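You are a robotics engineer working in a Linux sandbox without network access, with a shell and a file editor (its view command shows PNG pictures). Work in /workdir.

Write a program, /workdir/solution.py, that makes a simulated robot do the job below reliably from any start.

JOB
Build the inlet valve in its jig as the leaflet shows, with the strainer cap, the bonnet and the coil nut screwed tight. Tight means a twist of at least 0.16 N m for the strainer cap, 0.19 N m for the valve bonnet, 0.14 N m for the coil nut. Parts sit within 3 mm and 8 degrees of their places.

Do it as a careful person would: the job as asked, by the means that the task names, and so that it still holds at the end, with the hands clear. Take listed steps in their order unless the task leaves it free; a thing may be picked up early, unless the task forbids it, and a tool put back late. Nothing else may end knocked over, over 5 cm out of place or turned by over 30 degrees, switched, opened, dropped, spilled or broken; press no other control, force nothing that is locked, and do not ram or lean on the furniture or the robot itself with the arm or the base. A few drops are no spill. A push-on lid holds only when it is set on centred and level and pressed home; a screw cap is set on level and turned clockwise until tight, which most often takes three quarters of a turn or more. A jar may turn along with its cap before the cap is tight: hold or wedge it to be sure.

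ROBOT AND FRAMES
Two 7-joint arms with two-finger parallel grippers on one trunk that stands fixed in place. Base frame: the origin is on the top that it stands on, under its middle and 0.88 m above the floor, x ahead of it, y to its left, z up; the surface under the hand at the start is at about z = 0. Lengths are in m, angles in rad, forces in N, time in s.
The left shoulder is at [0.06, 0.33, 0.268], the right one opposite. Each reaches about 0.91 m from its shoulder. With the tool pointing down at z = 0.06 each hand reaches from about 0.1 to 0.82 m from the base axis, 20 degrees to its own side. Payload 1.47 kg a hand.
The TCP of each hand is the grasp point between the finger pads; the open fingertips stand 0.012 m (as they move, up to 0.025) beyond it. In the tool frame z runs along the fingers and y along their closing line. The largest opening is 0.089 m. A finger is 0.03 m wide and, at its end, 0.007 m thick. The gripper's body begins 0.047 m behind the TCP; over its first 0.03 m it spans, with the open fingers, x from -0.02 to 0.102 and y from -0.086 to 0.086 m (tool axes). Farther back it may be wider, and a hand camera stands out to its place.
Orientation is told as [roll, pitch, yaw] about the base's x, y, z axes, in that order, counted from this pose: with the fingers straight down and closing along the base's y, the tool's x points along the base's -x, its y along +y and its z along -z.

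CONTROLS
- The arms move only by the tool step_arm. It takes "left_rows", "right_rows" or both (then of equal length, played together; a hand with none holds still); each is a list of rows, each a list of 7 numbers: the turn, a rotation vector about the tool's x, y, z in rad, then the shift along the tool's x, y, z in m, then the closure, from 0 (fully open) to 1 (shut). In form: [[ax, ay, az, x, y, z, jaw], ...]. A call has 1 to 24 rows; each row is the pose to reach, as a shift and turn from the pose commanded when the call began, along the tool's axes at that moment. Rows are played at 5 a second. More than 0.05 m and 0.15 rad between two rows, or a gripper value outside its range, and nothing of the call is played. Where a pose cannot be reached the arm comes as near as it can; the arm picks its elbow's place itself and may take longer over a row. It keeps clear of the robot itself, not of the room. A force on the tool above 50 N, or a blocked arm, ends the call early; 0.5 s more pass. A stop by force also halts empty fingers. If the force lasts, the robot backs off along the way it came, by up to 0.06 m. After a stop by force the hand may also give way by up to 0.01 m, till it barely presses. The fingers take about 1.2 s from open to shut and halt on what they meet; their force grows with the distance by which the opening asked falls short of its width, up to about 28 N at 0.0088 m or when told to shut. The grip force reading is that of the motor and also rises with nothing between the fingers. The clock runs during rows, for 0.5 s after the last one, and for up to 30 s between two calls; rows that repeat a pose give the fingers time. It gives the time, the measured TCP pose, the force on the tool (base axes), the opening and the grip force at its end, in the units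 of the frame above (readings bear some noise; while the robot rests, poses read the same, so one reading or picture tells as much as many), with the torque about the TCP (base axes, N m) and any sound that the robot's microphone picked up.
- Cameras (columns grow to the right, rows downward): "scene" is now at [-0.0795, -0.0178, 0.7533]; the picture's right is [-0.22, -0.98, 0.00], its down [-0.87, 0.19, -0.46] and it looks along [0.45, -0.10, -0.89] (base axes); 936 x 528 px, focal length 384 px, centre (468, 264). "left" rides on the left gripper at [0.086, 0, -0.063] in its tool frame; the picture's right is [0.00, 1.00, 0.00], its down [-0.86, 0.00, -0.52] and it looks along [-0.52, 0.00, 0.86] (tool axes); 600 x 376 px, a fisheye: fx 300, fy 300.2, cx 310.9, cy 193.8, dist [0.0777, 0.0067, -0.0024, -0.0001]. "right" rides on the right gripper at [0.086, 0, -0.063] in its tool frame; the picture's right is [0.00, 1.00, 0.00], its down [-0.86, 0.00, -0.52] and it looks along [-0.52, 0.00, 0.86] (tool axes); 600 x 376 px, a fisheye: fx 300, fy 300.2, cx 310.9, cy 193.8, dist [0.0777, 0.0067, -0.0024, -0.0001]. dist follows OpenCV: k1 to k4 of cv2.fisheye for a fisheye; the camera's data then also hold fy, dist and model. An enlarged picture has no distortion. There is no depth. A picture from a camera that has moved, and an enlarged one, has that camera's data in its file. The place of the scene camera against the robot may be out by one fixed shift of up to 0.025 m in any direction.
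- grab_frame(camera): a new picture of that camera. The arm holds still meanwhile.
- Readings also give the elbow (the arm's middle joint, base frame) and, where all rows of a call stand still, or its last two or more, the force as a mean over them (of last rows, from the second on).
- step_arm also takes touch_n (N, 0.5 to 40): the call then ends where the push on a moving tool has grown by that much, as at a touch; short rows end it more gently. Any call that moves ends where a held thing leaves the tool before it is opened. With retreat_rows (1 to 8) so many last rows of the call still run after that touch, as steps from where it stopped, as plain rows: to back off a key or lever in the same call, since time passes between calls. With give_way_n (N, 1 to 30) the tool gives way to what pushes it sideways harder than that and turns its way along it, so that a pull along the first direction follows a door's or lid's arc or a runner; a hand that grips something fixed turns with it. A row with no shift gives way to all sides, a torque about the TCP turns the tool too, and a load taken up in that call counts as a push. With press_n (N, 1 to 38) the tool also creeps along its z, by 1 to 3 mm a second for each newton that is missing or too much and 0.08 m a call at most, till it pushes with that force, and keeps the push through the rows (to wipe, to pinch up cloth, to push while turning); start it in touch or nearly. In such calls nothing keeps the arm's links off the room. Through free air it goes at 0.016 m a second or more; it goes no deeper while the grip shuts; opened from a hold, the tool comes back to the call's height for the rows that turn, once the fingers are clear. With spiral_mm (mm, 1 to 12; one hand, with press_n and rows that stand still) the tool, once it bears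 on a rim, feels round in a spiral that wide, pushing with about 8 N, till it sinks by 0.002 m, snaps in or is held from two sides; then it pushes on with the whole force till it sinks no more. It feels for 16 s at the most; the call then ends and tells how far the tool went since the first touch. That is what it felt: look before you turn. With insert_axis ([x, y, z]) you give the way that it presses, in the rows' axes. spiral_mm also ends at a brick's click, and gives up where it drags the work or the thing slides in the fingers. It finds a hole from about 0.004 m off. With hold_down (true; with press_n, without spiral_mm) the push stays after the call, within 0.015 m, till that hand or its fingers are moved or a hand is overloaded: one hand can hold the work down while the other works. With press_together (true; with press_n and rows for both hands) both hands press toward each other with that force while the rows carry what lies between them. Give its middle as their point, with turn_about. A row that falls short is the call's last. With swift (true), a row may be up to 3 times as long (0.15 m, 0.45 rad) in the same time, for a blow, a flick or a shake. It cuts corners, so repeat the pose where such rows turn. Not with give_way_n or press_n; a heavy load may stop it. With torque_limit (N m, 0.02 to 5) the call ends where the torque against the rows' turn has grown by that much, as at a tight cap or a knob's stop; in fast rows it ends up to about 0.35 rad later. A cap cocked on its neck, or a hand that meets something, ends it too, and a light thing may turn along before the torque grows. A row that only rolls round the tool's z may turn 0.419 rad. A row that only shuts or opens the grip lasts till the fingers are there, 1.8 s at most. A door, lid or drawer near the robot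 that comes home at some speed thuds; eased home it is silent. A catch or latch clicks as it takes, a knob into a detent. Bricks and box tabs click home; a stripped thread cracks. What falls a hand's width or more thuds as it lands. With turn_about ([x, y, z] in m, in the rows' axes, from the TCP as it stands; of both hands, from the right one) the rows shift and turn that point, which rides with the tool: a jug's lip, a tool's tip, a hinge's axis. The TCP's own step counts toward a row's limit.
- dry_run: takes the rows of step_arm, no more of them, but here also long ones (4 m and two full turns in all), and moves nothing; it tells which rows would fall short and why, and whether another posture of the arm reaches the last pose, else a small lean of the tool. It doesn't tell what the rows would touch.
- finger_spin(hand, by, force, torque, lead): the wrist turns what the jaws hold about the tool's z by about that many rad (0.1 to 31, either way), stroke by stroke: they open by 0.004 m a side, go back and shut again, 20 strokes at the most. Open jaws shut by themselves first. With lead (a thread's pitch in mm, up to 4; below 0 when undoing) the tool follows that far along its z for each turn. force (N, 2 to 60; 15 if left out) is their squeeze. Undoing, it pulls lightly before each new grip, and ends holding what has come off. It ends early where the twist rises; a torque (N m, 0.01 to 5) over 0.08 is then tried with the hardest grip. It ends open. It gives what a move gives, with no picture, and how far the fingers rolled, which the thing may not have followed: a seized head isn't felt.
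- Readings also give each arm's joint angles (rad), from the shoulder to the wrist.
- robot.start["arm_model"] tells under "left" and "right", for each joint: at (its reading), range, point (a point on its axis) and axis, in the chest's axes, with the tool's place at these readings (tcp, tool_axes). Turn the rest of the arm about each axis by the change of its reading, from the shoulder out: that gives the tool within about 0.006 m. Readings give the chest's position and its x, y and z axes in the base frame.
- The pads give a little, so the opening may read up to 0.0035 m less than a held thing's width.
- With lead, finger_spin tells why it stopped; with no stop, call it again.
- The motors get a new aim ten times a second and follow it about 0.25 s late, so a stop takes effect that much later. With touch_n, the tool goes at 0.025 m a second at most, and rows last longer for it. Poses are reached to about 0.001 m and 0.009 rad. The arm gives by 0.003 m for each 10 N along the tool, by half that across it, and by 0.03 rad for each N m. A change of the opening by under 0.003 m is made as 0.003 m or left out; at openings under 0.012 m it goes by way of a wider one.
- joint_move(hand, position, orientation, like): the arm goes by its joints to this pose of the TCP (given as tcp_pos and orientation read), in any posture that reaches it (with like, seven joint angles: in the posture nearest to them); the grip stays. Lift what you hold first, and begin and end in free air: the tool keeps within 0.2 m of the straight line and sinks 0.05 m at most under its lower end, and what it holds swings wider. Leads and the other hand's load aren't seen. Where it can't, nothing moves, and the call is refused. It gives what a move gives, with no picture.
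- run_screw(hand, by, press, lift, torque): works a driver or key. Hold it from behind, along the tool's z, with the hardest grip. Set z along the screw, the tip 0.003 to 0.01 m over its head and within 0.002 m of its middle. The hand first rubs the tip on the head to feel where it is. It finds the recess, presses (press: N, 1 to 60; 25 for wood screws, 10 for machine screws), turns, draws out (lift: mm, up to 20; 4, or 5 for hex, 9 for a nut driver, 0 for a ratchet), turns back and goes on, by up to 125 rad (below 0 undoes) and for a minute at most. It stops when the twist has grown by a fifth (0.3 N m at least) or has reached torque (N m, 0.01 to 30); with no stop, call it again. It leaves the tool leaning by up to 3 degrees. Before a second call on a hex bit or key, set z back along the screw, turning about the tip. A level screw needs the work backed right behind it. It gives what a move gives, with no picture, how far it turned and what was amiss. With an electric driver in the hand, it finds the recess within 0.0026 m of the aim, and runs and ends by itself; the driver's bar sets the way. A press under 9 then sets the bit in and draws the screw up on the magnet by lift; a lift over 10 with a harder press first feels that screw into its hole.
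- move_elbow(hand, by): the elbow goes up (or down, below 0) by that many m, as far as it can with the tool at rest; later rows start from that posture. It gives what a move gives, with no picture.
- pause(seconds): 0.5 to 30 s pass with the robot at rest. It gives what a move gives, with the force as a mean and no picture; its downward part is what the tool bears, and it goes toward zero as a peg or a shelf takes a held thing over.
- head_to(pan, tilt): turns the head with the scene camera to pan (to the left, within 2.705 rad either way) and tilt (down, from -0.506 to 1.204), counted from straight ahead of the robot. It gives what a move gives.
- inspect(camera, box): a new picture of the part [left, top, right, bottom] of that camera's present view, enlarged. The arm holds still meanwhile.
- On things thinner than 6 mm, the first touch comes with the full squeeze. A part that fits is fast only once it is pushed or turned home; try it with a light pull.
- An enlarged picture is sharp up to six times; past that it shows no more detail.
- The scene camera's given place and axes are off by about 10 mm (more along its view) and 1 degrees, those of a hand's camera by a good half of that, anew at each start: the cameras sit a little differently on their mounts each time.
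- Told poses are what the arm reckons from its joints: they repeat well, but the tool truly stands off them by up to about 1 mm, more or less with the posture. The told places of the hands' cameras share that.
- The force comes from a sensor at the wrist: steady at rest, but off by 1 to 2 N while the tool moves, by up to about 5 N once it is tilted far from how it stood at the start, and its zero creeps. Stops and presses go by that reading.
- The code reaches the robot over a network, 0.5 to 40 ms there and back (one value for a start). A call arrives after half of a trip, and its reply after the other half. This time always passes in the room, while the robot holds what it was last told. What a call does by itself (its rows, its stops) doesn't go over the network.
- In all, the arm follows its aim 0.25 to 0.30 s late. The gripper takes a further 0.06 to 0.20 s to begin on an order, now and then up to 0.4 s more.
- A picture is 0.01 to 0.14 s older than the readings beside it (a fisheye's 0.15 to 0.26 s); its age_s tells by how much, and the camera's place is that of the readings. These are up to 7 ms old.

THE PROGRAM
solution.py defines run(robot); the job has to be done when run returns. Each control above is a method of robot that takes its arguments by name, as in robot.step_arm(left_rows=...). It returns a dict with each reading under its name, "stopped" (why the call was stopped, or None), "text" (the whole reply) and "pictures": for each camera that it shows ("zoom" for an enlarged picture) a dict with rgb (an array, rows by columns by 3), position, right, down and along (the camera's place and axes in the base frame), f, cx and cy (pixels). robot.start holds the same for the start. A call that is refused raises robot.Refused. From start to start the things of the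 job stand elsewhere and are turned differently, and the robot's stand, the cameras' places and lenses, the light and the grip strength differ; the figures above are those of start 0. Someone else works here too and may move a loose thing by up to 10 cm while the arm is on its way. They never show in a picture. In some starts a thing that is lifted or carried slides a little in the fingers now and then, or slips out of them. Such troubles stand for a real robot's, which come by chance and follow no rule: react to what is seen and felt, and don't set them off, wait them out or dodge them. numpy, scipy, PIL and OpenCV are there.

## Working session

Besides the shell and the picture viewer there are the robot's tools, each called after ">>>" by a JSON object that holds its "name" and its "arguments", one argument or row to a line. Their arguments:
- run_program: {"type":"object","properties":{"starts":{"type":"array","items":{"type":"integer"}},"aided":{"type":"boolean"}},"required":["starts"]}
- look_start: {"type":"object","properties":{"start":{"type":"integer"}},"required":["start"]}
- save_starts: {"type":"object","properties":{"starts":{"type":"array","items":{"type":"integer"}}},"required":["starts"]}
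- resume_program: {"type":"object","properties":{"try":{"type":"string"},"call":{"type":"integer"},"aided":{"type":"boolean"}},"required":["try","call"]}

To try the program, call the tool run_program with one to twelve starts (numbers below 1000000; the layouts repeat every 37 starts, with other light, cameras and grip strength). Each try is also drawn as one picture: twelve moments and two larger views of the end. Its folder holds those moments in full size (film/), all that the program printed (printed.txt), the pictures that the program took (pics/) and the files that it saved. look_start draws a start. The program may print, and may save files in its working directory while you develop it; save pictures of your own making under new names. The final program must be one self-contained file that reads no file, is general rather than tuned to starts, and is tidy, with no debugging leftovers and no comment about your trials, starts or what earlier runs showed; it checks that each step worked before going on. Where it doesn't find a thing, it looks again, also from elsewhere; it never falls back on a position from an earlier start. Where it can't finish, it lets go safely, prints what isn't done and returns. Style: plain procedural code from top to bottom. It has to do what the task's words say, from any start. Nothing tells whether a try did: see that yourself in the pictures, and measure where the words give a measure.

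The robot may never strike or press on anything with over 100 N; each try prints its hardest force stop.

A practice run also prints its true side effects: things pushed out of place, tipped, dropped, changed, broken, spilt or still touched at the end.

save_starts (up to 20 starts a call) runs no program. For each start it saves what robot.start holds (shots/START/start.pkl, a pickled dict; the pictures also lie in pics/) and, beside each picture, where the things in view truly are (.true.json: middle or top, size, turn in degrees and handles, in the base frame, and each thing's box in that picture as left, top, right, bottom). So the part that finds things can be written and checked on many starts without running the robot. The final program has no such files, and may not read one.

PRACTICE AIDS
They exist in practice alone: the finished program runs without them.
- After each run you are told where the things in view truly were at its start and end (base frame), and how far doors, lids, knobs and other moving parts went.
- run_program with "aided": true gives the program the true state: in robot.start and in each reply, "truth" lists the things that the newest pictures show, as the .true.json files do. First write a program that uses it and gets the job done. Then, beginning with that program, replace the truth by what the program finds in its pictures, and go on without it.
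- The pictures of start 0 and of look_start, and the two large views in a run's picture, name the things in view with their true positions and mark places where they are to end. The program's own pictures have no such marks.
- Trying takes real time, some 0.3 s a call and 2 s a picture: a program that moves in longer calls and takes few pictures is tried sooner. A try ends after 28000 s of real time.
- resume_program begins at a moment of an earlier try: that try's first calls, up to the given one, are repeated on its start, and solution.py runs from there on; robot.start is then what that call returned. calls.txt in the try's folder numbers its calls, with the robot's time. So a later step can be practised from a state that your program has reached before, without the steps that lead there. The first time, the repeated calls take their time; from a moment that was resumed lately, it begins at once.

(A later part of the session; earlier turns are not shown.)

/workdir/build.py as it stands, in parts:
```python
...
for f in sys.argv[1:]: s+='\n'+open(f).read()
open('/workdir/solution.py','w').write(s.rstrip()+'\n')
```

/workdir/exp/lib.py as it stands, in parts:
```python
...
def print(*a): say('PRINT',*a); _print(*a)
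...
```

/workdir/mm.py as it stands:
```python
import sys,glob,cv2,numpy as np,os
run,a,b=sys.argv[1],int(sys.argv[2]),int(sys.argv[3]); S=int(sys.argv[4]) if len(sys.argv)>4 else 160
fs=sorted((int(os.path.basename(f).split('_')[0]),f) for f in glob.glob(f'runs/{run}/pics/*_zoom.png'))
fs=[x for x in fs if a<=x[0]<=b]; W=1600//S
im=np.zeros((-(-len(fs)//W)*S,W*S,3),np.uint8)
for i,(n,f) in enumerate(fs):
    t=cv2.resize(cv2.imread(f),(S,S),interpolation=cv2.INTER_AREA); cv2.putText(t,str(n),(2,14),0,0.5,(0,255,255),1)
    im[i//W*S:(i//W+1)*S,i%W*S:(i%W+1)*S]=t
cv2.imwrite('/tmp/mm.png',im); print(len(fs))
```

```bash
cd /workdir && sed -n 1421,1864p solution.py
```

```text
    scores = [scored(part, poses, fine) for poses in (stayed, moved)]
    return stayed[scores[0].argmax()], moved[scores[1].argmax()], scores[0].max(), scores[1].max()


def squashing(hand, share):
    """The tool pose for a picture in tool axes, in which a soft part looks squashed to a share of its width."""
    mount, scale = cell.mount[hand], np.array([1, share, 1])
    return frame(mount[:3, 3] / scale, scale[:, None] * mount[:3, :3]) @ inverse(mount)


def has_slid():
    """Looks at the part in the hand; tells whether it has moved there, and then takes note of how it sits."""
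    held = cell.held
    if not holding():
        raise Trouble(f"the {held.name} has slipped out of the fingers")
    if endwise(held.pose):
        return False
    shot = photograph(held.hand, (tool(held.hand) @ held.pose)[:3, 3], PARTS[held.name].size + 0.015)
    shot.tool = squashing(held.hand, min((opening(held.hand) + 0.5 * MM) / held.width, 1))
    stayed, moved, stayed_score, moved_score = fit_held(shot, held)
    if moved_score < stayed_score + 0.12:
        return False
    place, pads = held.pose[:3, 3], frame((fingertip(held.width) - 5 * MM) * UP)
    swung = pads @ frame(axes=moved[:3, :3] @ held.pose[:3, :3].T) @ inverse(pads) @ held.pose
    across = np.cross(place - cell.mount[held.hand][:3, 3], [0, 1, 0])
    before, held.pose = held.pose, raised(swung, (place + (moved - stayed - swung)[:3, 3]) @ across / across[2])
    return length((held.pose - before)[:3].T) @ [0, 0, 0.04, 1] > 1 * MM


def holding():
    return cell.held is not None and opening(cell.held.hand) > 0.35 * cell.held.width


def rise(hand):
    """Takes a hand up from where it holds or held a part; gives the reason if it was stopped."""
    heights = (4 * MM, 9 * MM, STRAIGHT_UP, 0.025, 0.04, 0.055, HOVER, HOVER)
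    return play(hand, np.array([above(cell.aim[hand], height) for height in heights]))


def grip(move):
    """Comes down on a part and shuts the fingers on it."""
    name, hand, width, held = move.name, move.hand, move.width, inverse(move.grasp) @ cell.poses[move.name]
    take_turn(hand)
    set_fingers(hand, width + SLACK)
    cell.failed.append(move)
    if not travel(hand, above(move.grasp, HOVER), move.posture):
        raise Trouble(f"the {hand} arm finds no clear way to the {name}")
    if not glance(hand, name):
        raise Trouble(f"the {name} isn't where it was")
    grasp = cell.poses[name] @ inverse(held)
    stopped = glide(hand, above(grasp, STRAIGHT_UP), 5 * MM, touch_n=5) or glide(hand, grasp, 3 * MM, touch_n=5)
    if length(tool(hand)[:3, 3] - grasp[:3, 3]) > 2.5 * MM:
        raise Trouble(f"the fingers don't get down to the {name}")
    if stopped:
        glide(hand, raised(tool(hand), 1 * MM))
    held = inverse(tool(hand)) @ cell.poses[name]
    held[1, 3] = 0
    set_fingers(hand, 0)
    if endwise(held):
        width = max(opening(hand), 10 * MM)  # it may have turned as the jaws shut
    if not 0.45 * width < opening(hand) < width + 2 * MM:
        raise Trouble(f"the fingers didn't shut on the {name}")
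    cell.held = SimpleNamespace(hand=hand, name=name, pose=held, width=width)
    del cell.poses[name]


def pick(move):
    """Takes a part and lifts it."""
    grip(move)
    if rise(move.hand) or not holding():
        raise Trouble(f"the {move.name} didn't come up with the hand")
    cell.failed.pop()


def lower(hand, goal, beyond=4 * MM):
    """Lowers what a hand holds to a pose and on until it touches; gives how far above the pose it stopped."""
    if not glide(hand, raised(goal, 6 * MM), 2 * MM, touch_n=4):
        glide(hand, raised(goal, -beyond), 1 * MM, touch_n=3)
    return tool(hand)[2, 3] - goal[2, 3]


def release():
    """Opens the fingers and lifts the hand clear."""
    held, cell.held = cell.held, None
    cell.poses[held.name] = tool(held.hand) @ held.pose
    set_fingers(held.hand, held.width + SLACK)
    rise(held.hand)


def set_down(leans, near):
    """Sets the part in the hand down on the board at one of the tilts, as nearly in a given pose as there is room."""
    held, taken = cell.held, []
    for _ in range(6):
        setting, cost = settings(held.name, held.pose[None], np.array([held.width]), leans)
        if cost[0] == np.inf:
            setting = settings(held.name, held.pose[None], np.array([held.width]), np.arange(0, 181, 10) * DEG)[0]
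        places, costs = places_for(held.hand, held.name, setting[0], held.pose, held.width)
        rests = places @ held.pose
        costs = costs + length((rests - near)[:, :3].swapaxes(1, 2)) @ [0.3, 0, 5, 10]
        costs = costs + sum(100 * (length(rests[:, :3, 3] - place) < 0.06) for place in taken)
        best = go_to_best(held.hand, above(places, HOVER), costs) if len(places) else None
        if best is None:
            break
        order("pause", seconds=0.5)
        if has_slid():
            continue
        early = glide(held.hand, above(places[best], STRAIGHT_UP), 5 * MM, touch_n=5)
        early = early or lower(held.hand, places[best]) > 8 * MM
        if taken or not early:  # an early touch at two spots means that the part hangs lower than it seems
            release()
            return
        taken.append(rests[best, :3, 3])
        rise(held.hand)
    raise Trouble(f"there is no room to set the {held.name} down")


# ---------------------------------------------------------------- building the valve

# In the leaflet's order: what each part goes onto, the height of its foot over the foot of that and the
# height of the fingertips over its own foot (mm), and the twist (N m) that it has to be screwed to.
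STEPS = {
    "mesh strainer": ("small port", 10, 27.5, 0),
    "strainer cap": ("small port", 28, 8, 0.16),
    "valve diaphragm": ("large port", 24, 13.5, 0),
    "valve plunger": ("valve diaphragm", 4, 20, 0),
    "plunger spring": ("valve plunger", 34, 4, 0),
    "valve bonnet": ("large port", 28.5, 9, 0.19),
    "solenoid coil": ("valve bonnet", 22, 16, 0),
    "coil nut": ("valve bonnet", 58.5, 4, 0.14),
}
LEAD = 1.5  # of the threads, in mm
THREAD = 10 * MM  # a part that is to be screwed on comes to rest up to about so far above its seat
CHAMFER = 9.3 * MM  # any higher it stands on the chamfer, and is pressed gently till it finds the middle
TURNED = 4.5 * DEG  # from here on the coil is turned back to how it belongs
EITHER_WAY_UP = ("mesh strainer", "plunger spring")


def seat(name):
    """The pose in which a part belongs; the coil's terminals point away from the robot."""
    base, height = STEPS[name][:2]
    middle = cell.poses[base][:3, 3] + (height * MM - PARTS[base].half + PARTS[name].half) * UP
    return frame(middle, cell.poses["large port"][:3, :3])


def top_grasps(name):
    """Ways to take an upright part from straight above that also suit its seat; the best first."""
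    part, pose = PARTS[name], cell.poses[name]
    tips = STEPS[name][2] * MM - part.half
    width = 2 * max(radius for radius, _, high in part.grips if high > tips)
    tools = pointing_down(pose[:3, 3] + (tips + fingertip(width)) * UP, np.arange(32) * 11.25 * DEG)
    found = []
    for hand in HANDS:
        solids = obstacles(hand, [name])
        room, starts = arm_room(hand, tools, width, solids)
        costs = shortfall(finger_room(tools, width, solids, part_solids(name, pose)), 1.3 * MM, 3.5 * MM)
        costs = costs + shortfall(room, 3 * MM, 30 * MM) + mistrust(hand, tools)
        if part.marks:
            room = arm_room(hand, seat(name) @ inverse(pose) @ tools, width, solids)[0]
            costs = costs + shortfall(room, 3 * MM, 15 * MM)
        costs = costs + 0.2 * (hand != cell.hand) + 0.03 * length(starts - joints(hand))
        found += [SimpleNamespace(name=name, hand=hand, grasp=grasp, width=width, posture=start, cost=cost)
                  for grasp, start, cost in zip(tools, starts, costs) if cost < np.inf]
    return sorted(found, key=lambda move: move.cost)


def upright_tilts(name):
    return [0, np.pi] if name in EITHER_WAY_UP else [0]


def onward_moves(name, rolls):
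    """Moves that stand a part up, or put it where that is easier, each with its cost up to when the part stands."""
    pose, tried = cell.poses[name], []
    options = [(move.cost, move) for move in moves(name, upright_tilts(name), rolls)[:1]]
    if not options or options[0][0] > 2.2:
        for move in moves(name, PARTS[name].rests[:1], rolls):
            unlike = all(length((move.rest - rest)[:3].T) @ [0, 0, 1, 4] > 0.65 for rest in tried)
            if unlike and len(tried) < 10 and all(move.cost + 1 < cost for cost, _ in options):
                tried.append(move.rest)
                cell.poses[name] = move.rest
                options += [(move.cost + 0.3 + onward.cost, move) for onward in moves(name, upright_tilts(name))[:1]]
        cell.poses[name] = pose
    return options


def next_move(name):
    """The best move towards standing a part up, or else any that lays it elsewhere; None if there is none."""
    options = onward_moves(name, [0.0])
    if all(cost > 4 for cost, _ in options):
        options += onward_moves(name, ROLLS)
    options = options or [(move.cost, move) for move in moves(name, PARTS[name].rests, ROLLS)]
    return min(options, key=lambda option: option[0])[1] if options else None


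def clearing_move(name):
    """A move that takes away a loose part which keeps the hands from the named one."""
    known, place = dict(cell.poses), cell.poses[name][:3, 3]
    loose = [other for other in known if other != name and other not in cell.fitted]
    for other in sorted(loose, key=lambda other: length(known[other][:3, 3] - place))[:3]:
        del cell.poses[other]
        if moves(name, np.r_[0, PARTS[name].rests]):
            cell.poses.update(known)
            away = moves(other, np.r_[0, PARTS[other].rests])
            if away:
                return min(away, key=lambda move: move.cost - 5 * min(length(move.rest[:3, 3] - place), 0.3))
    cell.poses.update(known)
    raise Trouble(f"there is no room to take the {name}")


def make_ready(name):
    """Stands a part upright on the board where a hand can take it from above, if need be by way of its side."""
    for moves_left in range(6, -1, -1):
        if name in EITHER_WAY_UP and tilt(cell.poses[name]) > 90 * DEG:
            cell.poses[name] = cell.poses[name] @ frame(axes=turn([np.pi, 0, 0]))
        standing = tilt(cell.poses[name]) < 4 * DEG and cell.poses[name][2, 3] - PARTS[name].half < BOARD_TOP + 5 * MM
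        if standing and top_grasps(name):
            return
        if moves_left:
            move = next_move(name) or clearing_move(name)
            pick(move)
            set_down(move.leans, move.rest)
            find(move.name)
    raise Trouble(f"the {name} doesn't stay upright")


def insert(name):
    """Brings the part in the hand beside its seat, looks there and lowers the part into it, or onto its thread."""
    held, part, (base, _, _, twist) = cell.held, PARTS[name], STEPS[name]
    hand, top = held.hand, max(cell.poses[other][2, 3] + PARTS[other].half for other in cell.fitted)
    lift = max(max(top + 0.02, 0.075) - seat(name)[2, 3] + part.half, 0.04)
    turns = spin(np.zeros(1) if part.marks else COMPASS)
    if go_to_best(hand, raised(seat(name) @ turns @ inverse(held.pose), lift) @ frame([-0.04, 0, 0]), 0) is None:
        raise Trouble(f"the {hand} arm finds no clear way to the valve")
    if not glance(hand, base):
        raise Trouble(f"the {base} isn't in sight")
    aim = frame(seat(name)[:3, 3], cell.aim[hand][:3, :3])
    if glide(hand, raised(aim @ frame(-held.pose[:3, 3]), lift)):
        raise Trouble(f"the {name} met something on its way")
    has_slid()
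    if tilt(aim @ held.pose) > 3 * DEG:
        raise Trouble(f"the {name} has swung in the fingers")
    offsets = [0 * UP, *polar(1.6 * MM, np.array([0, 180, 60, 240, 120, 300]) * DEG, 0)]
    while offsets and holding():
        offset = offsets.pop(0)
        goal = aim @ frame(offset - held.pose[:3, 3])
        glide(hand, raised(goal, lift))
        height = lower(hand, goal)
        if height < 3.5 * MM + THREAD * (twist > 0) and holding():
            if not (twist and offset.any()):
                if height > CHAMFER:
                    play(hand, np.array([cell.aim[hand]] * 10), press_n=7, give_way_n=1.5)
                return
            offsets = [0 * UP]  # it has passed what was in its way, and goes onto the middle of its thread
        lift = height + 4 * MM
    raise Trouble(f"the {name} doesn't go down into its seat")


def screw_on(name):
    """Turns the part in the hand clockwise till it takes twice the twist asked for; it is let go."""
    held, rolled = cell.held, 0
    hand, start = held.hand, tool(held.hand)[2, 3]
    cell.held, cell.poses[name] = None, tool(hand) @ held.pose
    while rolled < 60:
        reply = order("finger_spin", hand=hand, by=15, force=25, torque=2 * STEPS[name][3], lead=LEAD)
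        cell.aim[hand], cell.closure[hand] = tool(hand), 1 - opening(hand) / 0.089
        rolled += reply["fingers rolled"]
        if reply["stopped"]:
            break
        place = np.r_[seat(name)[:2, 3], max(start - rolled * LEAD * MM / (2 * np.pi), start - 5 * MM)]
        glide(hand, pointing_down(place, np.arctan2(-cell.aim[hand][1, 0], -cell.aim[hand][0, 0])))
    rise(hand)
    if "rose to the torque" not in (reply["stopped"] or ""):
        raise Trouble(f"the {name} doesn't come tight")


def fit_seated(name, shots):
    """The pose near its seat in which pictures show a part, and its score."""
    part = PARTS[name]
    for shot in shots:
        shot.screens = [(PARTS[other], cell.poses[other]) for other in cell.fitted]
    poses = np.array([raised(seat(name), height * MM) for height in range(0, 13, 2)])
    for pixel in (part.size / 30, part.size / 60):
        views = [study(shot, pixel) for shot in shots]
        poses = np.concatenate([slide(part, pose[None], views, 4)[0] for pose in poses])
    poses = refine(part, poses, views, leeway(1 * MM, [1 * DEG, 1 * DEG, 3 * DEG]))
    poses = turned_to_marks(part, poses[[scored(part, poses, views).argmax()]], views)
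    poses = refine(part, poses, views, leeway(1 * MM, [1 * DEG, 1 * DEG, 3 * DEG]))
    scores = scored(part, poses, views) - 0.005 * tilt(poses)
    return poses[scores.argmax()], scores.max()


def look_at_seat(name):
    """Looks at a part's seat from several sides; tells whether the part is there, and takes note of how it sits."""
    cell.poses[name] = seat(name)
    shots = list(look_round(seat(name)[:3, 3], 1.5 * PARTS[name].size + 0.015, 3))
    if not shots:
        raise Trouble(f"no hand gets a view of the seat of the {name}")
    cell.poses[name], score = fit_seated(name, shots)
    return score > 0.6


def sits(name, proud=0.0):
    """Whether a part was last seen upright in its seat, or up to so far above it."""
    error = inverse(seat(name)) @ cell.poses[name]
    return tilt(error) < 6 * DEG and length(error[:3, 3] - error[2, 3].clip(0, proud) * UP) < 2.5 * MM


def turned_by(name):
    """The angle by which an upright part was last seen turned from how it belongs; none for a plain one."""
    return turn_vector((inverse(seat(name)) @ cell.poses[name])[:3, :3])[2] if PARTS[name].marks else 0.0


def accept(name):
    """Looks at a part in its seat and counts it as fitted if it sits right; tells whether it does."""
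    if look_at_seat(name) and sits(name) and abs(turned_by(name)) < TURNED:
        cell.poses[name] = frame(np.r_[cell.poses[name][:2, 3], seat(name)[2, 3]], seat(name)[:3, :3])
        cell.fitted.append(name)
    return name in cell.fitted


def locate(name):
    """Finds a part: in its seat if it was last over that, or else wherever it is."""
    over_seat = name in cell.poses and length((cell.poses[name] - seat(name))[:2, 3]) < 0.02
    if not (over_seat and look_at_seat(name)):
        find(name)


def best_top_grasp(name):
    for move in top_grasps(name):
        return move
    raise Trouble(f"there is no room to take the {name} from above")


def put_in(name, again):
    """Takes a part to its seat from where it is, screws it tight if it has a thread, and checks how it sits.

    After a trouble it first looks at the loose part that went in last, and leaves off if that has been upset.
    """
    threaded, last = STEPS[name][3] > 0, cell.fitted[-1]
    if not sits(name, THREAD * threaded):
        make_ready(name)
        if again and last in STEPS and not STEPS[last][3] and not accept(cell.fitted.pop()):
            return
        pick(best_top_grasp(name))
        insert(name)
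    elif threaded or abs(turned_by(name)) >= TURNED:
        angle = turned_by(name)
        grip(best_top_grasp(name))
        glide(cell.hand, cell.aim[cell.hand] @ spin(angle))
    if threaded:
        screw_on(name)
    elif cell.held:
        release()
    if not accept(name):
        raise Trouble(f"the {name} doesn't sit right")


def check_coil():
    """Looks whether the nut has taken the coil along; if so, both are to be done again where they sit."""
    coil = "solenoid coil"
    cell.fitted.remove(coil)
    if works(look_at_seat, coil) and sits(coil) and abs(turned_by(coil)) >= TURNED:
        cell.fitted.remove("coil nut")
    else:
        cell.fitted.append(coil)


def recover():
    """Gets the hand up after a trouble, and free of what it holds."""
    hand, held, loaded = cell.hand, cell.held, holding()
    if held and not loaded:
        below = (tool(hand) @ held.pose)[:3, 3] * [1, 1, 0] + (BOARD_TOP + PARTS[held.name].half) * UP
        cell.held, cell.poses[held.name] = None, frame(below)
    if not loaded:
        set_fingers(hand, opening(hand) + SLACK)
    if tool(hand)[2, 3] < 0.1 or gaps(dots(tool(hand)[None, :3, 3]), valve_solids()).min() < 0.05:
        rise(hand)
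    if loaded:
        has_slid()
        set_down(upright_tilts(held.name), tool(hand) @ held.pose)


def let_go():
    """Lowers what the hand holds until it touches something, and leaves it there."""
    glide(cell.hand, raised(tool(cell.hand), -tool(cell.hand)[2, 3]), 4 * MM, touch_n=3)
    release()


def works(step, *arguments):
    """Runs a step; tells whether it worked, and prints why if it didn't."""
    try:
        step(*arguments)
    except (Trouble, cell.robot.Refused) as trouble:
        print(f"Trouble: {trouble}.")
        return False
    return True


def unfitted():
    return [name for name in STEPS if name not in cell.fitted]


def build_valve():
    """Does the steps of the leaflet; after a trouble the hand is got free, and it goes on from where the parts are."""
    attempts = dict.fromkeys(STEPS, 0)
    while unfitted() and max(attempts.values()) < 10:
        name = unfitted()[0]
        again, attempts[name] = attempts[name] > 0, attempts[name] + 1
        may_have_moved = again or name not in cell.poses or tilt(cell.poses[name]) > 4 * DEG
        if may_have_moved and not any(works(locate, name) for _ in range(2)):
            return
        if not works(put_in, name, again) and not any(works(recover) for _ in range(3)) and cell.held:
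            let_go()
        if not unfitted():
            check_coil()


def find_parts():
    """Looks over the bench and measures how each loose part lies."""
    tiles, board = survey(0), raised(cell.board, BOARD_TOP)[None]
    flat = leeway([0.02, 0.02, FIXED], [FIXED, FIXED, 0.1])
    for pixel in (2 * MM, 1 * MM):
        board = refine(BOARD, board, [study(tile, pixel) for tile in tiles], flat)
    cell.board = raised(board[0], -board[0, 2, 3])
    for name in PLAINEST_FIRST:
        works(find, name, tiles)


def begin(robot):
    cell.robot, cell.reading, cell.hand, cell.held = robot, robot.start, "left", None
    cell.board, cell.leaflet, cell.poses, cell.fitted, cell.failed = None, None, {}, list(PORTS), []
    cell.aim = {hand: tool(hand) for hand in HANDS}
    cell.parked = {hand: joints(hand) for hand in HANDS}
    cell.passed = {hand: [] for hand in HANDS}
    cell.closure = dict.fromkeys(HANDS, 0.0)
    cell.mount = dict.fromkeys(HANDS, CAMERA)
    cell.wood = dict.fromkeys(HANDS, np.array([0.16, -0.32, 4.9]))


def run(robot):
    begin(robot)
    if works(find_bench) and works(find_parts):
        build_valve()
    works(park, cell.hand)
    print(f"Not done: {', '.join(unfitted())}." if unfitted() else "The valve is built.")
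```

>>> {"name": "run_program", "arguments": {
  "starts": [2039,2040,2041,2042,2043,2044,2045,2046]
}}

```text
start 2039: the program ran to its end; ended at 1353 s after 573 calls; force stops 0; side effects: none; picture: runs/052_start2039/film.png
truly, at the start (base frame, m): mesh strainer middle [0.203, -0.103, 0.03], turned 96.0 degrees; valve diaphragm middle [0.114, -0.167, 0.012], turned -175.0 degrees; valve plunger middle [0.286, 0.04, 0.033], turned -141.0 degrees; plunger spring middle [0.236, 0.018, 0.02], turned -52.0 degrees; solenoid coil middle [0.4, -0.205, 0.03], turned 156.0 degrees; strainer cap middle [0.196, -0.212, 0.024], turned 121.0 degrees; valve bonnet middle [0.096, -0.062, 0.017], turned 132.0 degrees; coil nut middle [0.202, -0.357, 0.019], turned 122.0 degrees; power switch middle [0.314, -0.445, 0.246], turned to 0.0 degrees (shut 0.0, open 70.0); humidity dial middle [0.315, -0.485, 0.348], turned to 0.0 degrees (shut 0.0, open 270.0); blower switch middle [0.314, -0.525, 0.246], turned to 0.0 degrees (shut 0.0, open 70.0); valve leaflet middle [0.621, -0.133, 0.133], turned -103.0 degrees; water valve lever middle [0.206, -0.475, 0.065], turned to 0.0 degrees (shut 0.0, open 90.0); inlet valve body middle [0.265, -0.119, 0.03], turned -90.0 degrees; valve kit board middle [0.3, -0.12, 0.015], turned -90.0 degrees; water panel carton middle [0.323, 0.338, 0.082], turned -90.0 degrees
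truly, at the end (base frame, m): mesh strainer middle [0.265, -0.08, 0.04], turned 74.0 degrees; valve diaphragm middle [0.265, -0.147, 0.046], turned 172.0 degrees; valve plunger middle [0.264, -0.147, 0.061], turned -165.0 degrees; plunger spring middle [0.264, -0.147, 0.082], turned -77.0 degrees; solenoid coil middle [0.269, -0.147, 0.08], turned -89.0 degrees; strainer cap middle [0.265, -0.08, 0.052], turned 143.0 degrees; valve bonnet middle [0.265, -0.148, 0.076], turned -157.0 degrees; coil nut middle [0.265, -0.148, 0.106], turned 9.0 degrees; water panel carton middle [0.323, 0.338, 0.082], turned -90.0 degrees; humidity dial middle [0.315, -0.485, 0.348], turned to 0.0 degrees (shut 0.0, open 270.0); new pad frame middle [0.392, 0.421, 0.029], turned -92.0 degrees; power switch middle [0.314, -0.445, 0.246], turned to 0.0 degrees (shut 0.0, open 70.0); blower switch middle [0.314, -0.525, 0.246], turned to 0.0 degrees (shut 0.0, open 70.0)
truly, parts that move: power switch turns from 0 (shut) to 70 (open) degrees: 0 at the start, 0 to 0 on the way, 0 at the end; humidity dial turns from 0 (shut) to 270 (open) degrees: 0 at the start, 0 to 0 on the way, 0 at the end; blower switch turns from 0 (shut) to 70 (open) degrees: 0 at the start, 0 to 0 on the way, 0 at the end; water valve lever turns from 0 (shut) to 90 (open) degrees: 0 at the start, 0 to 0 on the way, 0 at the end
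Trouble: the plunger spring isn't where it was.
The valve is built.

start 2040: the program ran to its end; ended at 1238 s after 509 calls; force stops 0; side effects: none; picture: runs/052_start2040/film.png
truly, at the start (base frame, m): mesh strainer middle [0.318, -0.2, 0.03], turned 105.0 degrees; valve diaphragm middle [0.426, -0.164, 0.022], turned 32.0 degrees; valve plunger middle [0.173, -0.233, 0.033], turned 14.0 degrees; plunger spring middle [0.433, -0.084, 0.02], turned -136.0 degrees; solenoid coil middle [0.344, -0.344, 0.03], turned 139.0 degrees; strainer cap middle [0.308, 0.01, 0.024], turned 126.0 degrees; valve bonnet middle [0.209, -0.087, 0.029], turned 62.0 degrees; coil nut middle [0.42, -0.244, 0.019], turned 20.0 degrees; power switch middle [0.314, -0.445, 0.246], turned to 0.0 degrees (shut 0.0, open 70.0); blower switch middle [0.314, -0.525, 0.246], turned to 0.0 degrees (shut 0.0, open 70.0); valve leaflet middle [0.593, -0.06, 0.133], turned -84.0 degrees; water valve lever middle [0.206, -0.475, 0.065], turned to 0.0 degrees (shut 0.0, open 90.0); valve kit board middle [0.3, -0.12, 0.015], turned -90.0 degrees; inlet valve body middle [0.265, -0.119, 0.03], turned -90.0 degrees; humidifier door middle [0.268, -0.789, 0.297], turned to 0.1 degrees (shut 0.0, open 112.0); scaly water panel middle [0.338, -0.79, 0.274], turned -90.0 degrees
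truly, at the end (base frame, m): mesh strainer middle [0.266, -0.079, 0.04], turned 126.0 degrees; valve diaphragm middle [0.265, -0.148, 0.046], turned 58.0 degrees; plunger spring middle [0.266, -0.148, 0.082], turned -159.0 degrees; solenoid coil middle [0.269, -0.148, 0.08], turned -90.0 degrees; strainer cap middle [0.265, -0.08, 0.052], turned 40.0 degrees; valve bonnet middle [0.265, -0.148, 0.076], turned 129.0 degrees; coil nut middle [0.265, -0.148, 0.106], turned 18.0 degrees; water panel carton middle [0.323, 0.338, 0.082], turned -90.0 degrees; humidity dial middle [0.315, -0.485, 0.348], turned to 0.0 degrees (shut 0.0, open 270.0); new pad frame middle [0.392, 0.421, 0.029], turned -92.0 degrees; power switch middle [0.314, -0.445, 0.246], turned to 0.0 degrees (shut 0.0, open 70.0); blower switch middle [0.314, -0.525, 0.246], turned to 0.0 degrees (shut 0.0, open 70.0)
truly, parts that move: power switch turns from 0 (shut) to 70 (open) degrees: 0 at the start, 0 to 0 on the way, 0 at the end; blower switch turns from 0 (shut) to 70 (open) degrees: 0 at the start, 0 to 0 on the way, 0 at the end; water valve lever turns from 0 (shut) to 90 (open) degrees: 0 at the start, 0 to 0 on the way, 0 at the end; humidifier door turns from 0 (shut) to 112 (open) degrees: 0.1 at the start, 0.1 to 0.1 on the way, 0.1 at the end; humidity dial turns from 0 (shut) to 270 (open) degrees: 0 at the start, 0 to 0 on the way, 0 at the end
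The valve is built.

start 2041: the program ran to its end; ended at 1415 s after 620 calls; force stops 0; side effects: none; picture: runs/052_start2041/film.png
truly, at the start (base frame, m): mesh strainer middle [0.395, -0.007, 0.03], turned 51.0 degrees; valve diaphragm middle [0.433, -0.303, 0.022], turned -58.0 degrees; valve plunger middle [0.213, -0.023, 0.033], turned -100.0 degrees; plunger spring middle [0.451, -0.258, 0.008], turned -104.0 degrees; solenoid coil middle [0.165, -0.192, 0.03], turned -55.0 degrees; strainer cap middle [0.24, 0.116, 0.024], turned 92.0 degrees; valve bonnet middle [0.2, -0.305, 0.029], turned -64.0 degrees; coil nut middle [0.385, -0.166, 0.019], turned 110.0 degrees; humidity dial middle [0.315, -0.485, 0.348], turned to 0.0 degrees (shut 0.0, open 270.0); power switch middle [0.314, -0.445, 0.246], turned to 0.0 degrees (shut 0.0, open 70.0); blower switch middle [0.314, -0.525, 0.246], turned to 0.0 degrees (shut 0.0, open 70.0); valve leaflet middle [0.632, -0.152, 0.133], turned -100.0 degrees; water valve lever middle [0.206, -0.475, 0.065], turned to 0.0 degrees (shut 0.0, open 90.0); valve kit board middle [0.3, -0.12, 0.015], turned -90.0 degrees; inlet valve body middle [0.265, -0.119, 0.03], turned -90.0 degrees; water panel carton middle [0.323, 0.338, 0.082], turned -90.0 degrees
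truly, at the end (base frame, m): mesh strainer middle [0.266, -0.081, 0.04], turned 50.0 degrees; valve diaphragm middle [0.266, -0.149, 0.046], turned 97.0 degrees; valve plunger middle [0.266, -0.149, 0.061], turned -56.0 degrees; plunger spring middle [0.267, -0.149, 0.082], turned 75.0 degrees; solenoid coil middle [0.27, -0.148, 0.08], turned -93.0 degrees; strainer cap middle [0.265, -0.081, 0.052], turned 69.0 degrees; valve bonnet middle [0.265, -0.149, 0.076], turned -133.0 degrees; coil nut middle [0.265, -0.149, 0.106], turned 130.0 degrees; water panel carton middle [0.323, 0.338, 0.082], turned -90.0 degrees; humidity dial middle [0.315, -0.485, 0.348], turned to 0.0 degrees (shut 0.0, open 270.0); new pad frame middle [0.392, 0.421, 0.029], turned -92.0 degrees; power switch middle [0.314, -0.445, 0.246], turned to 0.0 degrees (shut 0.0, open 70.0); blower switch middle [0.314, -0.525, 0.246], turned to 0.0 degrees (shut 0.0, open 70.0)
truly, parts that move: humidity dial turns from 0 (shut) to 270 (open) degrees: 0 at the start, 0 to 0 on the way, 0 at the end; power switch turns from 0 (shut) to 70 (open) degrees: 0 at the start, 0 to 0 on the way, 0 at the end; blower switch turns from 0 (shut) to 70 (open) degrees: 0 at the start, 0 to 0 on the way, 0 at the end; water valve lever turns from 0 (shut) to 90 (open) degrees: 0 at the start, 0 to 0 on the way, 0 at the end; humidifier door turns from 0 (shut) to 112 (open) degrees: 0.1 at the start, 0.1 to 0.1 on the way, 0.1 at the end
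Trouble: the valve bonnet didn't come up with the hand.
Trouble: the valve bonnet has slipped out of the fingers.
Trouble: the solenoid coil has swung in the fingers.
The valve is built.

start 2042: the program ran to its end; ended at 1201 s after 515 calls; force stops 0; side effects: none; picture: runs/052_start2042/film.png
truly, at the start (base frame, m): mesh strainer middle [0.41, 0.148, 0.008], turned -32.0 degrees; valve diaphragm middle [0.174, 0.102, 0.022], turned -134.0 degrees; valve plunger middle [0.298, -0.244, 0.033], turned 64.0 degrees; plunger spring middle [0.326, -0.121, 0.02], turned -43.0 degrees; solenoid coil middle [0.401, -0.208, 0.03], turned -170.0 degrees; strainer cap middle [0.202, -0.196, 0.024], turned 59.0 degrees; valve bonnet middle [0.406, -0.33, 0.029], turned -176.0 degrees; coil nut middle [0.18, -0.262, 0.019], turned -118.0 degrees; blower switch middle [0.314, -0.525, 0.246], turned to 0.0 degrees (shut 0.0, open 70.0); humidity dial middle [0.315, -0.485, 0.348], turned to 0.0 degrees (shut 0.0, open 270.0); humidifier door middle [0.268, -0.789, 0.297], turned to 0.1 degrees (shut 0.0, open 112.0); power switch middle [0.314, -0.445, 0.246], turned to 0.0 degrees (shut 0.0, open 70.0); valve leaflet middle [0.603, -0.039, 0.133], turned -95.0 degrees; old pad frame middle [0.338, -0.79, 0.269], turned -90.0 degrees; water valve lever middle [0.206, -0.475, 0.065], turned to 0.0 degrees (shut 0.0, open 90.0); valve kit board middle [0.3, -0.12, 0.015], turned -90.0 degrees
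truly, at the end (base frame, m): mesh strainer middle [0.265, -0.08, 0.04], turned 168.0 degrees; valve diaphragm middle [0.265, -0.148, 0.046], turned -89.0 degrees; valve plunger middle [0.265, -0.148, 0.061], turned 63.0 degrees; plunger spring middle [0.265, -0.148, 0.082], turned -45.0 degrees; solenoid coil middle [0.269, -0.148, 0.08], turned -91.0 degrees; strainer cap middle [0.265, -0.08, 0.052], turned 81.0 degrees; valve bonnet middle [0.265, -0.148, 0.076], turned 122.0 degrees; coil nut middle [0.265, -0.148, 0.106], turned -179.0 degrees; water panel carton middle [0.323, 0.338, 0.082], turned -90.0 degrees; humidity dial middle [0.315, -0.485, 0.348], turned to 0.0 degrees (shut 0.0, open 270.0); new pad frame middle [0.392, 0.421, 0.029], turned -92.0 degrees; power switch middle [0.314, -0.445, 0.246], turned to 0.0 degrees (shut 0.0, open 70.0); blower switch middle [0.314, -0.525, 0.246], turned to 0.0 degrees (shut 0.0, open 70.0)
truly, parts that move: blower switch turns from 0 (shut) to 70 (open) degrees: 0 at the start, 0 to 0 on the way, 0 at the end; humidity dial turns from 0 (shut) to 270 (open) degrees: 0 at the start, 0 to 0 on the way, 0 at the end; humidifier door turns from 0 (shut) to 112 (open) degrees: 0.1 at the start, 0.1 to 0.1 on the way, 0.1 at the end; power switch turns from 0 (shut) to 70 (open) degrees: 0 at the start, 0 to 0 on the way, 0 at the end; water valve lever turns from 0 (shut) to 90 (open) degrees: 0 at the start, 0 to 0 on the way, 0 at the end
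The valve is built.

start 2043: the program ran to its end; ended at 1265 s after 526 calls; force stops 0; side effects: none; picture: runs/052_start2043/film.png
truly, at the start (base frame, m): mesh strainer middle [0.424, 0.06, 0.03], turned 155.0 degrees; valve diaphragm middle [0.219, -0.262, 0.022], turned -41.0 degrees; valve plunger middle [0.402, 0.024, 0.033], turned 157.0 degrees; plunger spring middle [0.319, -0.226, 0.02], turned -123.0 degrees; solenoid coil middle [0.455, -0.187, 0.025], turned 74.0 degrees; strainer cap middle [0.41, -0.253, 0.024], turned 158.0 degrees; valve bonnet middle [0.165, -0.08, 0.029], turned -94.0 degrees; coil nut middle [0.42, -0.345, 0.019], turned -163.0 degrees; power switch middle [0.314, -0.445, 0.246], turned to 0.0 degrees (shut 0.0, open 70.0); humidity dial middle [0.315, -0.485, 0.348], turned to 0.0 degrees (shut 0.0, open 270.0); blower switch middle [0.314, -0.525, 0.246], turned to 0.0 degrees (shut 0.0, open 70.0); water panel carton middle [0.323, 0.338, 0.082], turned -90.0 degrees; inlet valve body middle [0.265, -0.119, 0.03], turned -90.0 degrees; water valve lever middle [0.206, -0.475, 0.065], turned to 0.0 degrees (shut 0.0, open 90.0); valve leaflet middle [0.618, -0.165, 0.133], turned -87.0 degrees; valve kit board middle [0.3, -0.12, 0.015], turned -90.0 degrees
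truly, at the end (base frame, m): mesh strainer middle [0.265, -0.08, 0.04], turned 155.0 degrees; valve diaphragm middle [0.265, -0.148, 0.046], turned 9.0 degrees; valve plunger middle [0.265, -0.148, 0.061], turned 135.0 degrees; plunger spring middle [0.265, -0.148, 0.082], turned -123.0 degrees; solenoid coil middle [0.269, -0.147, 0.08], turned -91.0 degrees; strainer cap middle [0.265, -0.08, 0.052], turned -157.0 degrees; valve bonnet middle [0.265, -0.148, 0.076], turned 147.0 degrees; coil nut middle [0.265, -0.148, 0.106], turned 82.0 degrees; water panel carton middle [0.323, 0.338, 0.082], turned -90.0 degrees; humidity dial middle [0.315, -0.485, 0.348], turned to 0.0 degrees (shut 0.0, open 270.0); new pad frame middle [0.392, 0.421, 0.029], turned -92.0 degrees; power switch middle [0.314, -0.445, 0.246], turned to 0.0 degrees (shut 0.0, open 70.0); blower switch middle [0.314, -0.525, 0.246], turned to 0.0 degrees (shut 0.0, open 70.0)
truly, parts that move: power switch turns from 0 (shut) to 70 (open) degrees: 0 at the start, 0 to 0 on the way, 0 at the end; humidity dial turns from 0 (shut) to 270 (open) degrees: 0 at the start, 0 to 0 on the way, 0 at the end; blower switch turns from 0 (shut) to 70 (open) degrees: 0 at the start, 0 to 0 on the way, 0 at the end; water valve lever turns from 0 (shut) to 90 (open) degrees: 0 at the start, 0 to 0 on the way, 0 at the end
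The valve is built.

start 2044: the program ran to its end; ended at 1243 s after 515 calls; force stops 0; side effects: none; picture: runs/052_start2044/film.png
truly, at the start (base frame, m): mesh strainer middle [0.312, 0.019, 0.03], turned -151.0 degrees; valve diaphragm middle [0.417, -0.008, 0.022], turned -66.0 degrees; valve plunger middle [0.215, -0.211, 0.033], turned 13.0 degrees; plunger spring middle [0.339, -0.25, 0.02], turned 66.0 degrees; solenoid coil middle [0.181, -0.082, 0.03], turned 137.0 degrees; strainer cap middle [0.346, -0.028, 0.024], turned 170.0 degrees; valve bonnet middle [0.453, -0.27, 0.024], turned 17.0 degrees; coil nut middle [0.186, -0.355, 0.019], turned 136.0 degrees; power switch middle [0.314, -0.445, 0.246], turned to 0.0 degrees (shut 0.0, open 70.0); humidity dial middle [0.315, -0.485, 0.348], turned to 0.0 degrees (shut 0.0, open 270.0); blower switch middle [0.314, -0.525, 0.246], turned to 0.0 degrees (shut 0.0, open 70.0); water valve lever middle [0.206, -0.475, 0.065], turned to 0.0 degrees (shut 0.0, open 90.0); valve leaflet middle [0.622, -0.151, 0.133], turned -98.0 degrees; valve kit board middle [0.3, -0.12, 0.015], turned -90.0 degrees; inlet valve body middle [0.265, -0.119, 0.03], turned -90.0 degrees; humidifier door middle [0.268, -0.789, 0.297], turned to 0.1 degrees (shut 0.0, open 112.0)
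truly, at the end (base frame, m): mesh strainer middle [0.265, -0.079, 0.04], turned -151.0 degrees; valve diaphragm middle [0.265, -0.148, 0.046], turned -65.0 degrees; valve plunger middle [0.265, -0.148, 0.061], turned 36.0 degrees; plunger spring middle [0.266, -0.148, 0.082], turned 66.0 degrees; solenoid coil middle [0.269, -0.147, 0.08], turned -91.0 degrees; strainer cap middle [0.265, -0.08, 0.052], turned 170.0 degrees; valve bonnet middle [0.265, -0.148, 0.076], turned 79.0 degrees; coil nut middle [0.265, -0.148, 0.106], turned 113.0 degrees; water panel carton middle [0.323, 0.338, 0.082], turned -90.0 degrees; humidity dial middle [0.315, -0.485, 0.348], turned to 0.0 degrees (shut 0.0, open 270.0); new pad frame middle [0.392, 0.421, 0.029], turned -92.0 degrees; power switch middle [0.314, -0.445, 0.246], turned to 0.0 degrees (shut 0.0, open 70.0); blower switch middle [0.314, -0.525, 0.246], turned to 0.0 degrees (shut 0.0, open 70.0)
truly, parts that move: power switch turns from 0 (shut) to 70 (open) degrees: 0 at the start, 0 to 0 on the way, 0 at the end; humidity dial turns from 0 (shut) to 270 (open) degrees: 0 at the start, 0 to 0 on the way, 0 at the end; blower switch turns from 0 (shut) to 70 (open) degrees: 0 at the start, 0 to 0 on the way, 0 at the end; water valve lever turns from 0 (shut) to 90 (open) degrees: 0 at the start, 0 to 0 on the way, 0 at the end; humidifier door turns from 0 (shut) to 112 (open) degrees: 0.1 at the start, 0.1 to 0.1 on the way, 0.1 at the end
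The valve is built.

start 2045: the program ran to its end; ended at 1251 s after 518 calls; force stops 0; side effects: none; picture: runs/052_start2045/film.png
truly, at the start (base frame, m): mesh strainer middle [0.366, -0.158, 0.03], turned 56.0 degrees; valve diaphragm middle [0.416, -0.034, 0.022], turned 50.0 degrees; valve plunger middle [0.241, -0.243, 0.033], turned -28.0 degrees; plunger spring middle [0.429, -0.193, 0.02], turned 142.0 degrees; solenoid coil middle [0.146, -0.114, 0.026], turned -41.0 degrees; strainer cap middle [0.196, 0.056, 0.024], turned 168.0 degrees; valve bonnet middle [0.379, -0.266, 0.029], turned -133.0 degrees; coil nut middle [0.301, -0.33, 0.019], turned 119.0 degrees; power switch middle [0.314, -0.445, 0.246], turned to 0.0 degrees (shut 0.0, open 70.0); humidity dial middle [0.315, -0.485, 0.348], turned to 0.0 degrees (shut 0.0, open 270.0); blower switch middle [0.314, -0.525, 0.246], turned to 0.0 degrees (shut 0.0, open 70.0); inlet valve body middle [0.265, -0.119, 0.03], turned -90.0 degrees; valve kit board middle [0.3, -0.12, 0.015], turned -90.0 degrees; water valve lever middle [0.206, -0.475, 0.065], turned to 0.0 degrees (shut 0.0, open 90.0); valve leaflet middle [0.634, -0.148, 0.133], turned -73.0 degrees
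truly, at the end (base frame, m): mesh strainer middle [0.265, -0.08, 0.04], turned 78.0 degrees; valve diaphragm middle [0.264, -0.148, 0.046], turned 47.0 degrees; valve plunger middle [0.264, -0.148, 0.061], turned -6.0 degrees; plunger spring middle [0.264, -0.148, 0.082], turned 119.0 degrees; solenoid coil middle [0.269, -0.148, 0.08], turned -90.0 degrees; strainer cap middle [0.265, -0.08, 0.052], turned 145.0 degrees; valve bonnet middle [0.265, -0.148, 0.076], turned 103.0 degrees; coil nut middle [0.265, -0.148, 0.106], turned 163.0 degrees; water panel carton middle [0.323, 0.338, 0.082], turned -90.0 degrees; humidity dial middle [0.315, -0.485, 0.348], turned to 0.0 degrees (shut 0.0, open 270.0); new pad frame middle [0.392, 0.421, 0.029], turned -92.0 degrees; power switch middle [0.314, -0.445, 0.246], turned to 0.0 degrees (shut 0.0, open 70.0); blower switch middle [0.314, -0.525, 0.246], turned to 0.0 degrees (shut 0.0, open 70.0)
truly, parts that move: power switch turns from 0 (shut) to 70 (open) degrees: 0 at the start, 0 to 0 on the way, 0 at the end; humidity dial turns from 0 (shut) to 270 (open) degrees: 0 at the start, 0 to 0 on the way, 0 at the end; blower switch turns from 0 (shut) to 70 (open) degrees: 0 at the start, 0 to 0 on the way, 0 at the end; water valve lever turns from 0 (shut) to 90 (open) degrees: 0 at the start, 0 to 0 on the way, 0 at the end
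The valve is built.

start 2046: the program ran to its end; ended at 1110 s after 463 calls; force stops 0; side effects: none; picture: runs/052_start2046/film.png
truly, at the start (base frame, m): mesh strainer middle [0.413, -0.132, 0.03], turned 98.0 degrees; valve diaphragm middle [0.422, 0.095, 0.022], turned 106.0 degrees; valve plunger middle [0.448, -0.053, 0.021], turned 99.0 degrees; plunger spring middle [0.3, -0.221, 0.02], turned -108.0 degrees; solenoid coil middle [0.362, -0.112, 0.03], turned -109.0 degrees; strainer cap middle [0.396, -0.198, 0.024], turned -27.0 degrees; valve bonnet middle [0.179, -0.053, 0.029], turned -174.0 degrees; coil nut middle [0.351, -0.009, 0.019], turned 64.0 degrees; humidity dial middle [0.315, -0.485, 0.348], turned to 0.0 degrees (shut 0.0, open 270.0); power switch middle [0.314, -0.445, 0.246], turned to 0.0 degrees (shut 0.0, open 70.0); blower switch middle [0.314, -0.525, 0.246], turned to 0.0 degrees (shut 0.0, open 70.0); valve leaflet middle [0.591, -0.049, 0.133], turned -85.0 degrees; water panel carton middle [0.323, 0.338, 0.082], turned -90.0 degrees; water valve lever middle [0.206, -0.475, 0.065], turned to 0.0 degrees (shut 0.0, open 90.0); inlet valve body middle [0.265, -0.119, 0.03], turned -90.0 degrees; valve kit board middle [0.3, -0.12, 0.015], turned -90.0 degrees
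truly, at the end (base frame, m): mesh strainer middle [0.265, -0.08, 0.04], turned 120.0 degrees; valve diaphragm middle [0.264, -0.148, 0.046], turned 128.0 degrees; valve plunger middle [0.264, -0.148, 0.061], turned 98.0 degrees; plunger spring middle [0.264, -0.148, 0.082], turned -86.0 degrees; solenoid coil middle [0.269, -0.149, 0.08], turned -90.0 degrees; strainer cap middle [0.265, -0.081, 0.052], turned -5.0 degrees; valve bonnet middle [0.265, -0.149, 0.076], turned -15.0 degrees; coil nut middle [0.265, -0.149, 0.106], turned 71.0 degrees; water panel carton middle [0.323, 0.338, 0.082], turned -90.0 degrees; humidity dial middle [0.315, -0.485, 0.348], turned to 0.0 degrees (shut 0.0, open 270.0); new pad frame middle [0.392, 0.421, 0.029], turned -92.0 degrees; power switch middle [0.314, -0.445, 0.246], turned to 0.0 degrees (shut 0.0, open 70.0); blower switch middle [0.314, -0.525, 0.246], turned to 0.0 degrees (shut 0.0, open 70.0)
truly, parts that move: humidity dial turns from 0 (shut) to 270 (open) degrees: 0 at the start, 0 to 0 on the way, 0 at the end; power switch turns from 0 (shut) to 70 (open) degrees: 0 at the start, 0 to 0 on the way, 0 at the end; blower switch turns from 0 (shut) to 70 (open) degrees: 0 at the start, 0 to 0 on the way, 0 at the end; water valve lever turns from 0 (shut) to 90 (open) degrees: 0 at the start, 0 to 0 on the way, 0 at the end
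The valve is built.
```

```bash
cd /workdir && python3 mm.py 052_start2040 250 460 130 && cp /tmp/mm.png /tmp/m2040.png && python3 - <<'E'
import glob,cv2,numpy as np,os
runs=sorted(glob.glob('runs/050_*')+glob.glob('runs/051_*')+glob.glob('runs/052_*'))
S=200;im=np.zeros((3*S,8*S,3),np.uint8)
for i,r in enumerate(runs):
    f=max(glob.glob(r+'/pics/*_zoom.png'),key=lambda f:int(os.path.basename(f).split('_')[0]))
    t=cv2.resize(cv2.imread(f),(S,S),interpolation=cv2.INTER_AREA);cv2.putText(t,r[-4:],(2,14),0,0.5,(0,255,255),1)
    im[i//8*S:(i//8+1)*S,i%8*S:(i%8+1)*S]=t
    same=open(r+'/solution.py').read()==open('solution.py').read()
    print(r,same,' | '.join(open(r+'/printed.txt').read().split('\n')))
cv2.imwrite('/tmp/ends.png',im)
E
```

```text
40
runs/050_start2024 True The valve is built. | 
runs/050_start2025 True The valve is built. | 
runs/050_start2026 True The valve is built. | 
runs/050_start2027 True Trouble: the fingers didn't shut on the plunger spring. | The valve is built. | 
runs/050_start2028 True Trouble: the fingers didn't shut on the valve diaphragm. | The valve is built. | 
runs/050_start2029 True The valve is built. | 
runs/050_start2030 True The valve is built. | 
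runs/050_start2058 True Trouble: stopped (left hand): the held thing left the tool; the commanded pose is now the measured one. | The valve is built. | 
runs/051_start2031 True The valve is built. | 
runs/051_start2032 True The valve is built. | 
runs/051_start2033 True Trouble: stopped (left hand): the held thing left the tool; the commanded pose is now the measured one. | The valve is built. | 
runs/051_start2034 True Trouble: the solenoid coil didn't come up with the hand. | Trouble: the solenoid coil has slipped out of the fingers. | The valve is built. | 
runs/051_start2035 True The valve is built. | 
runs/051_start2036 True Trouble: the fingers didn't shut on the solenoid coil. | The valve is built. | 
runs/051_start2037 True The valve is built. | 
runs/051_start2038 True Trouble: the strainer cap didn't come up with the hand. | The valve is built. | 
runs/052_start2039 True Trouble: the plunger spring isn't where it was. | The valve is built. | 
runs/052_start2040 True The valve is built. | 
runs/052_start2041 True Trouble: the valve bonnet didn't come up with the hand. | Trouble: the valve bonnet has slipped out of the fingers. | Trouble: the solenoid coil has swung in the fingers. | The valve is built. | 
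runs/052_start2042 True The valve is built. | 
runs/052_start2043 True The valve is built. | 
runs/052_start2044 True The valve is built. | 
runs/052_start2045 True The valve is built. | 
runs/052_start2046 True The valve is built. | 
```

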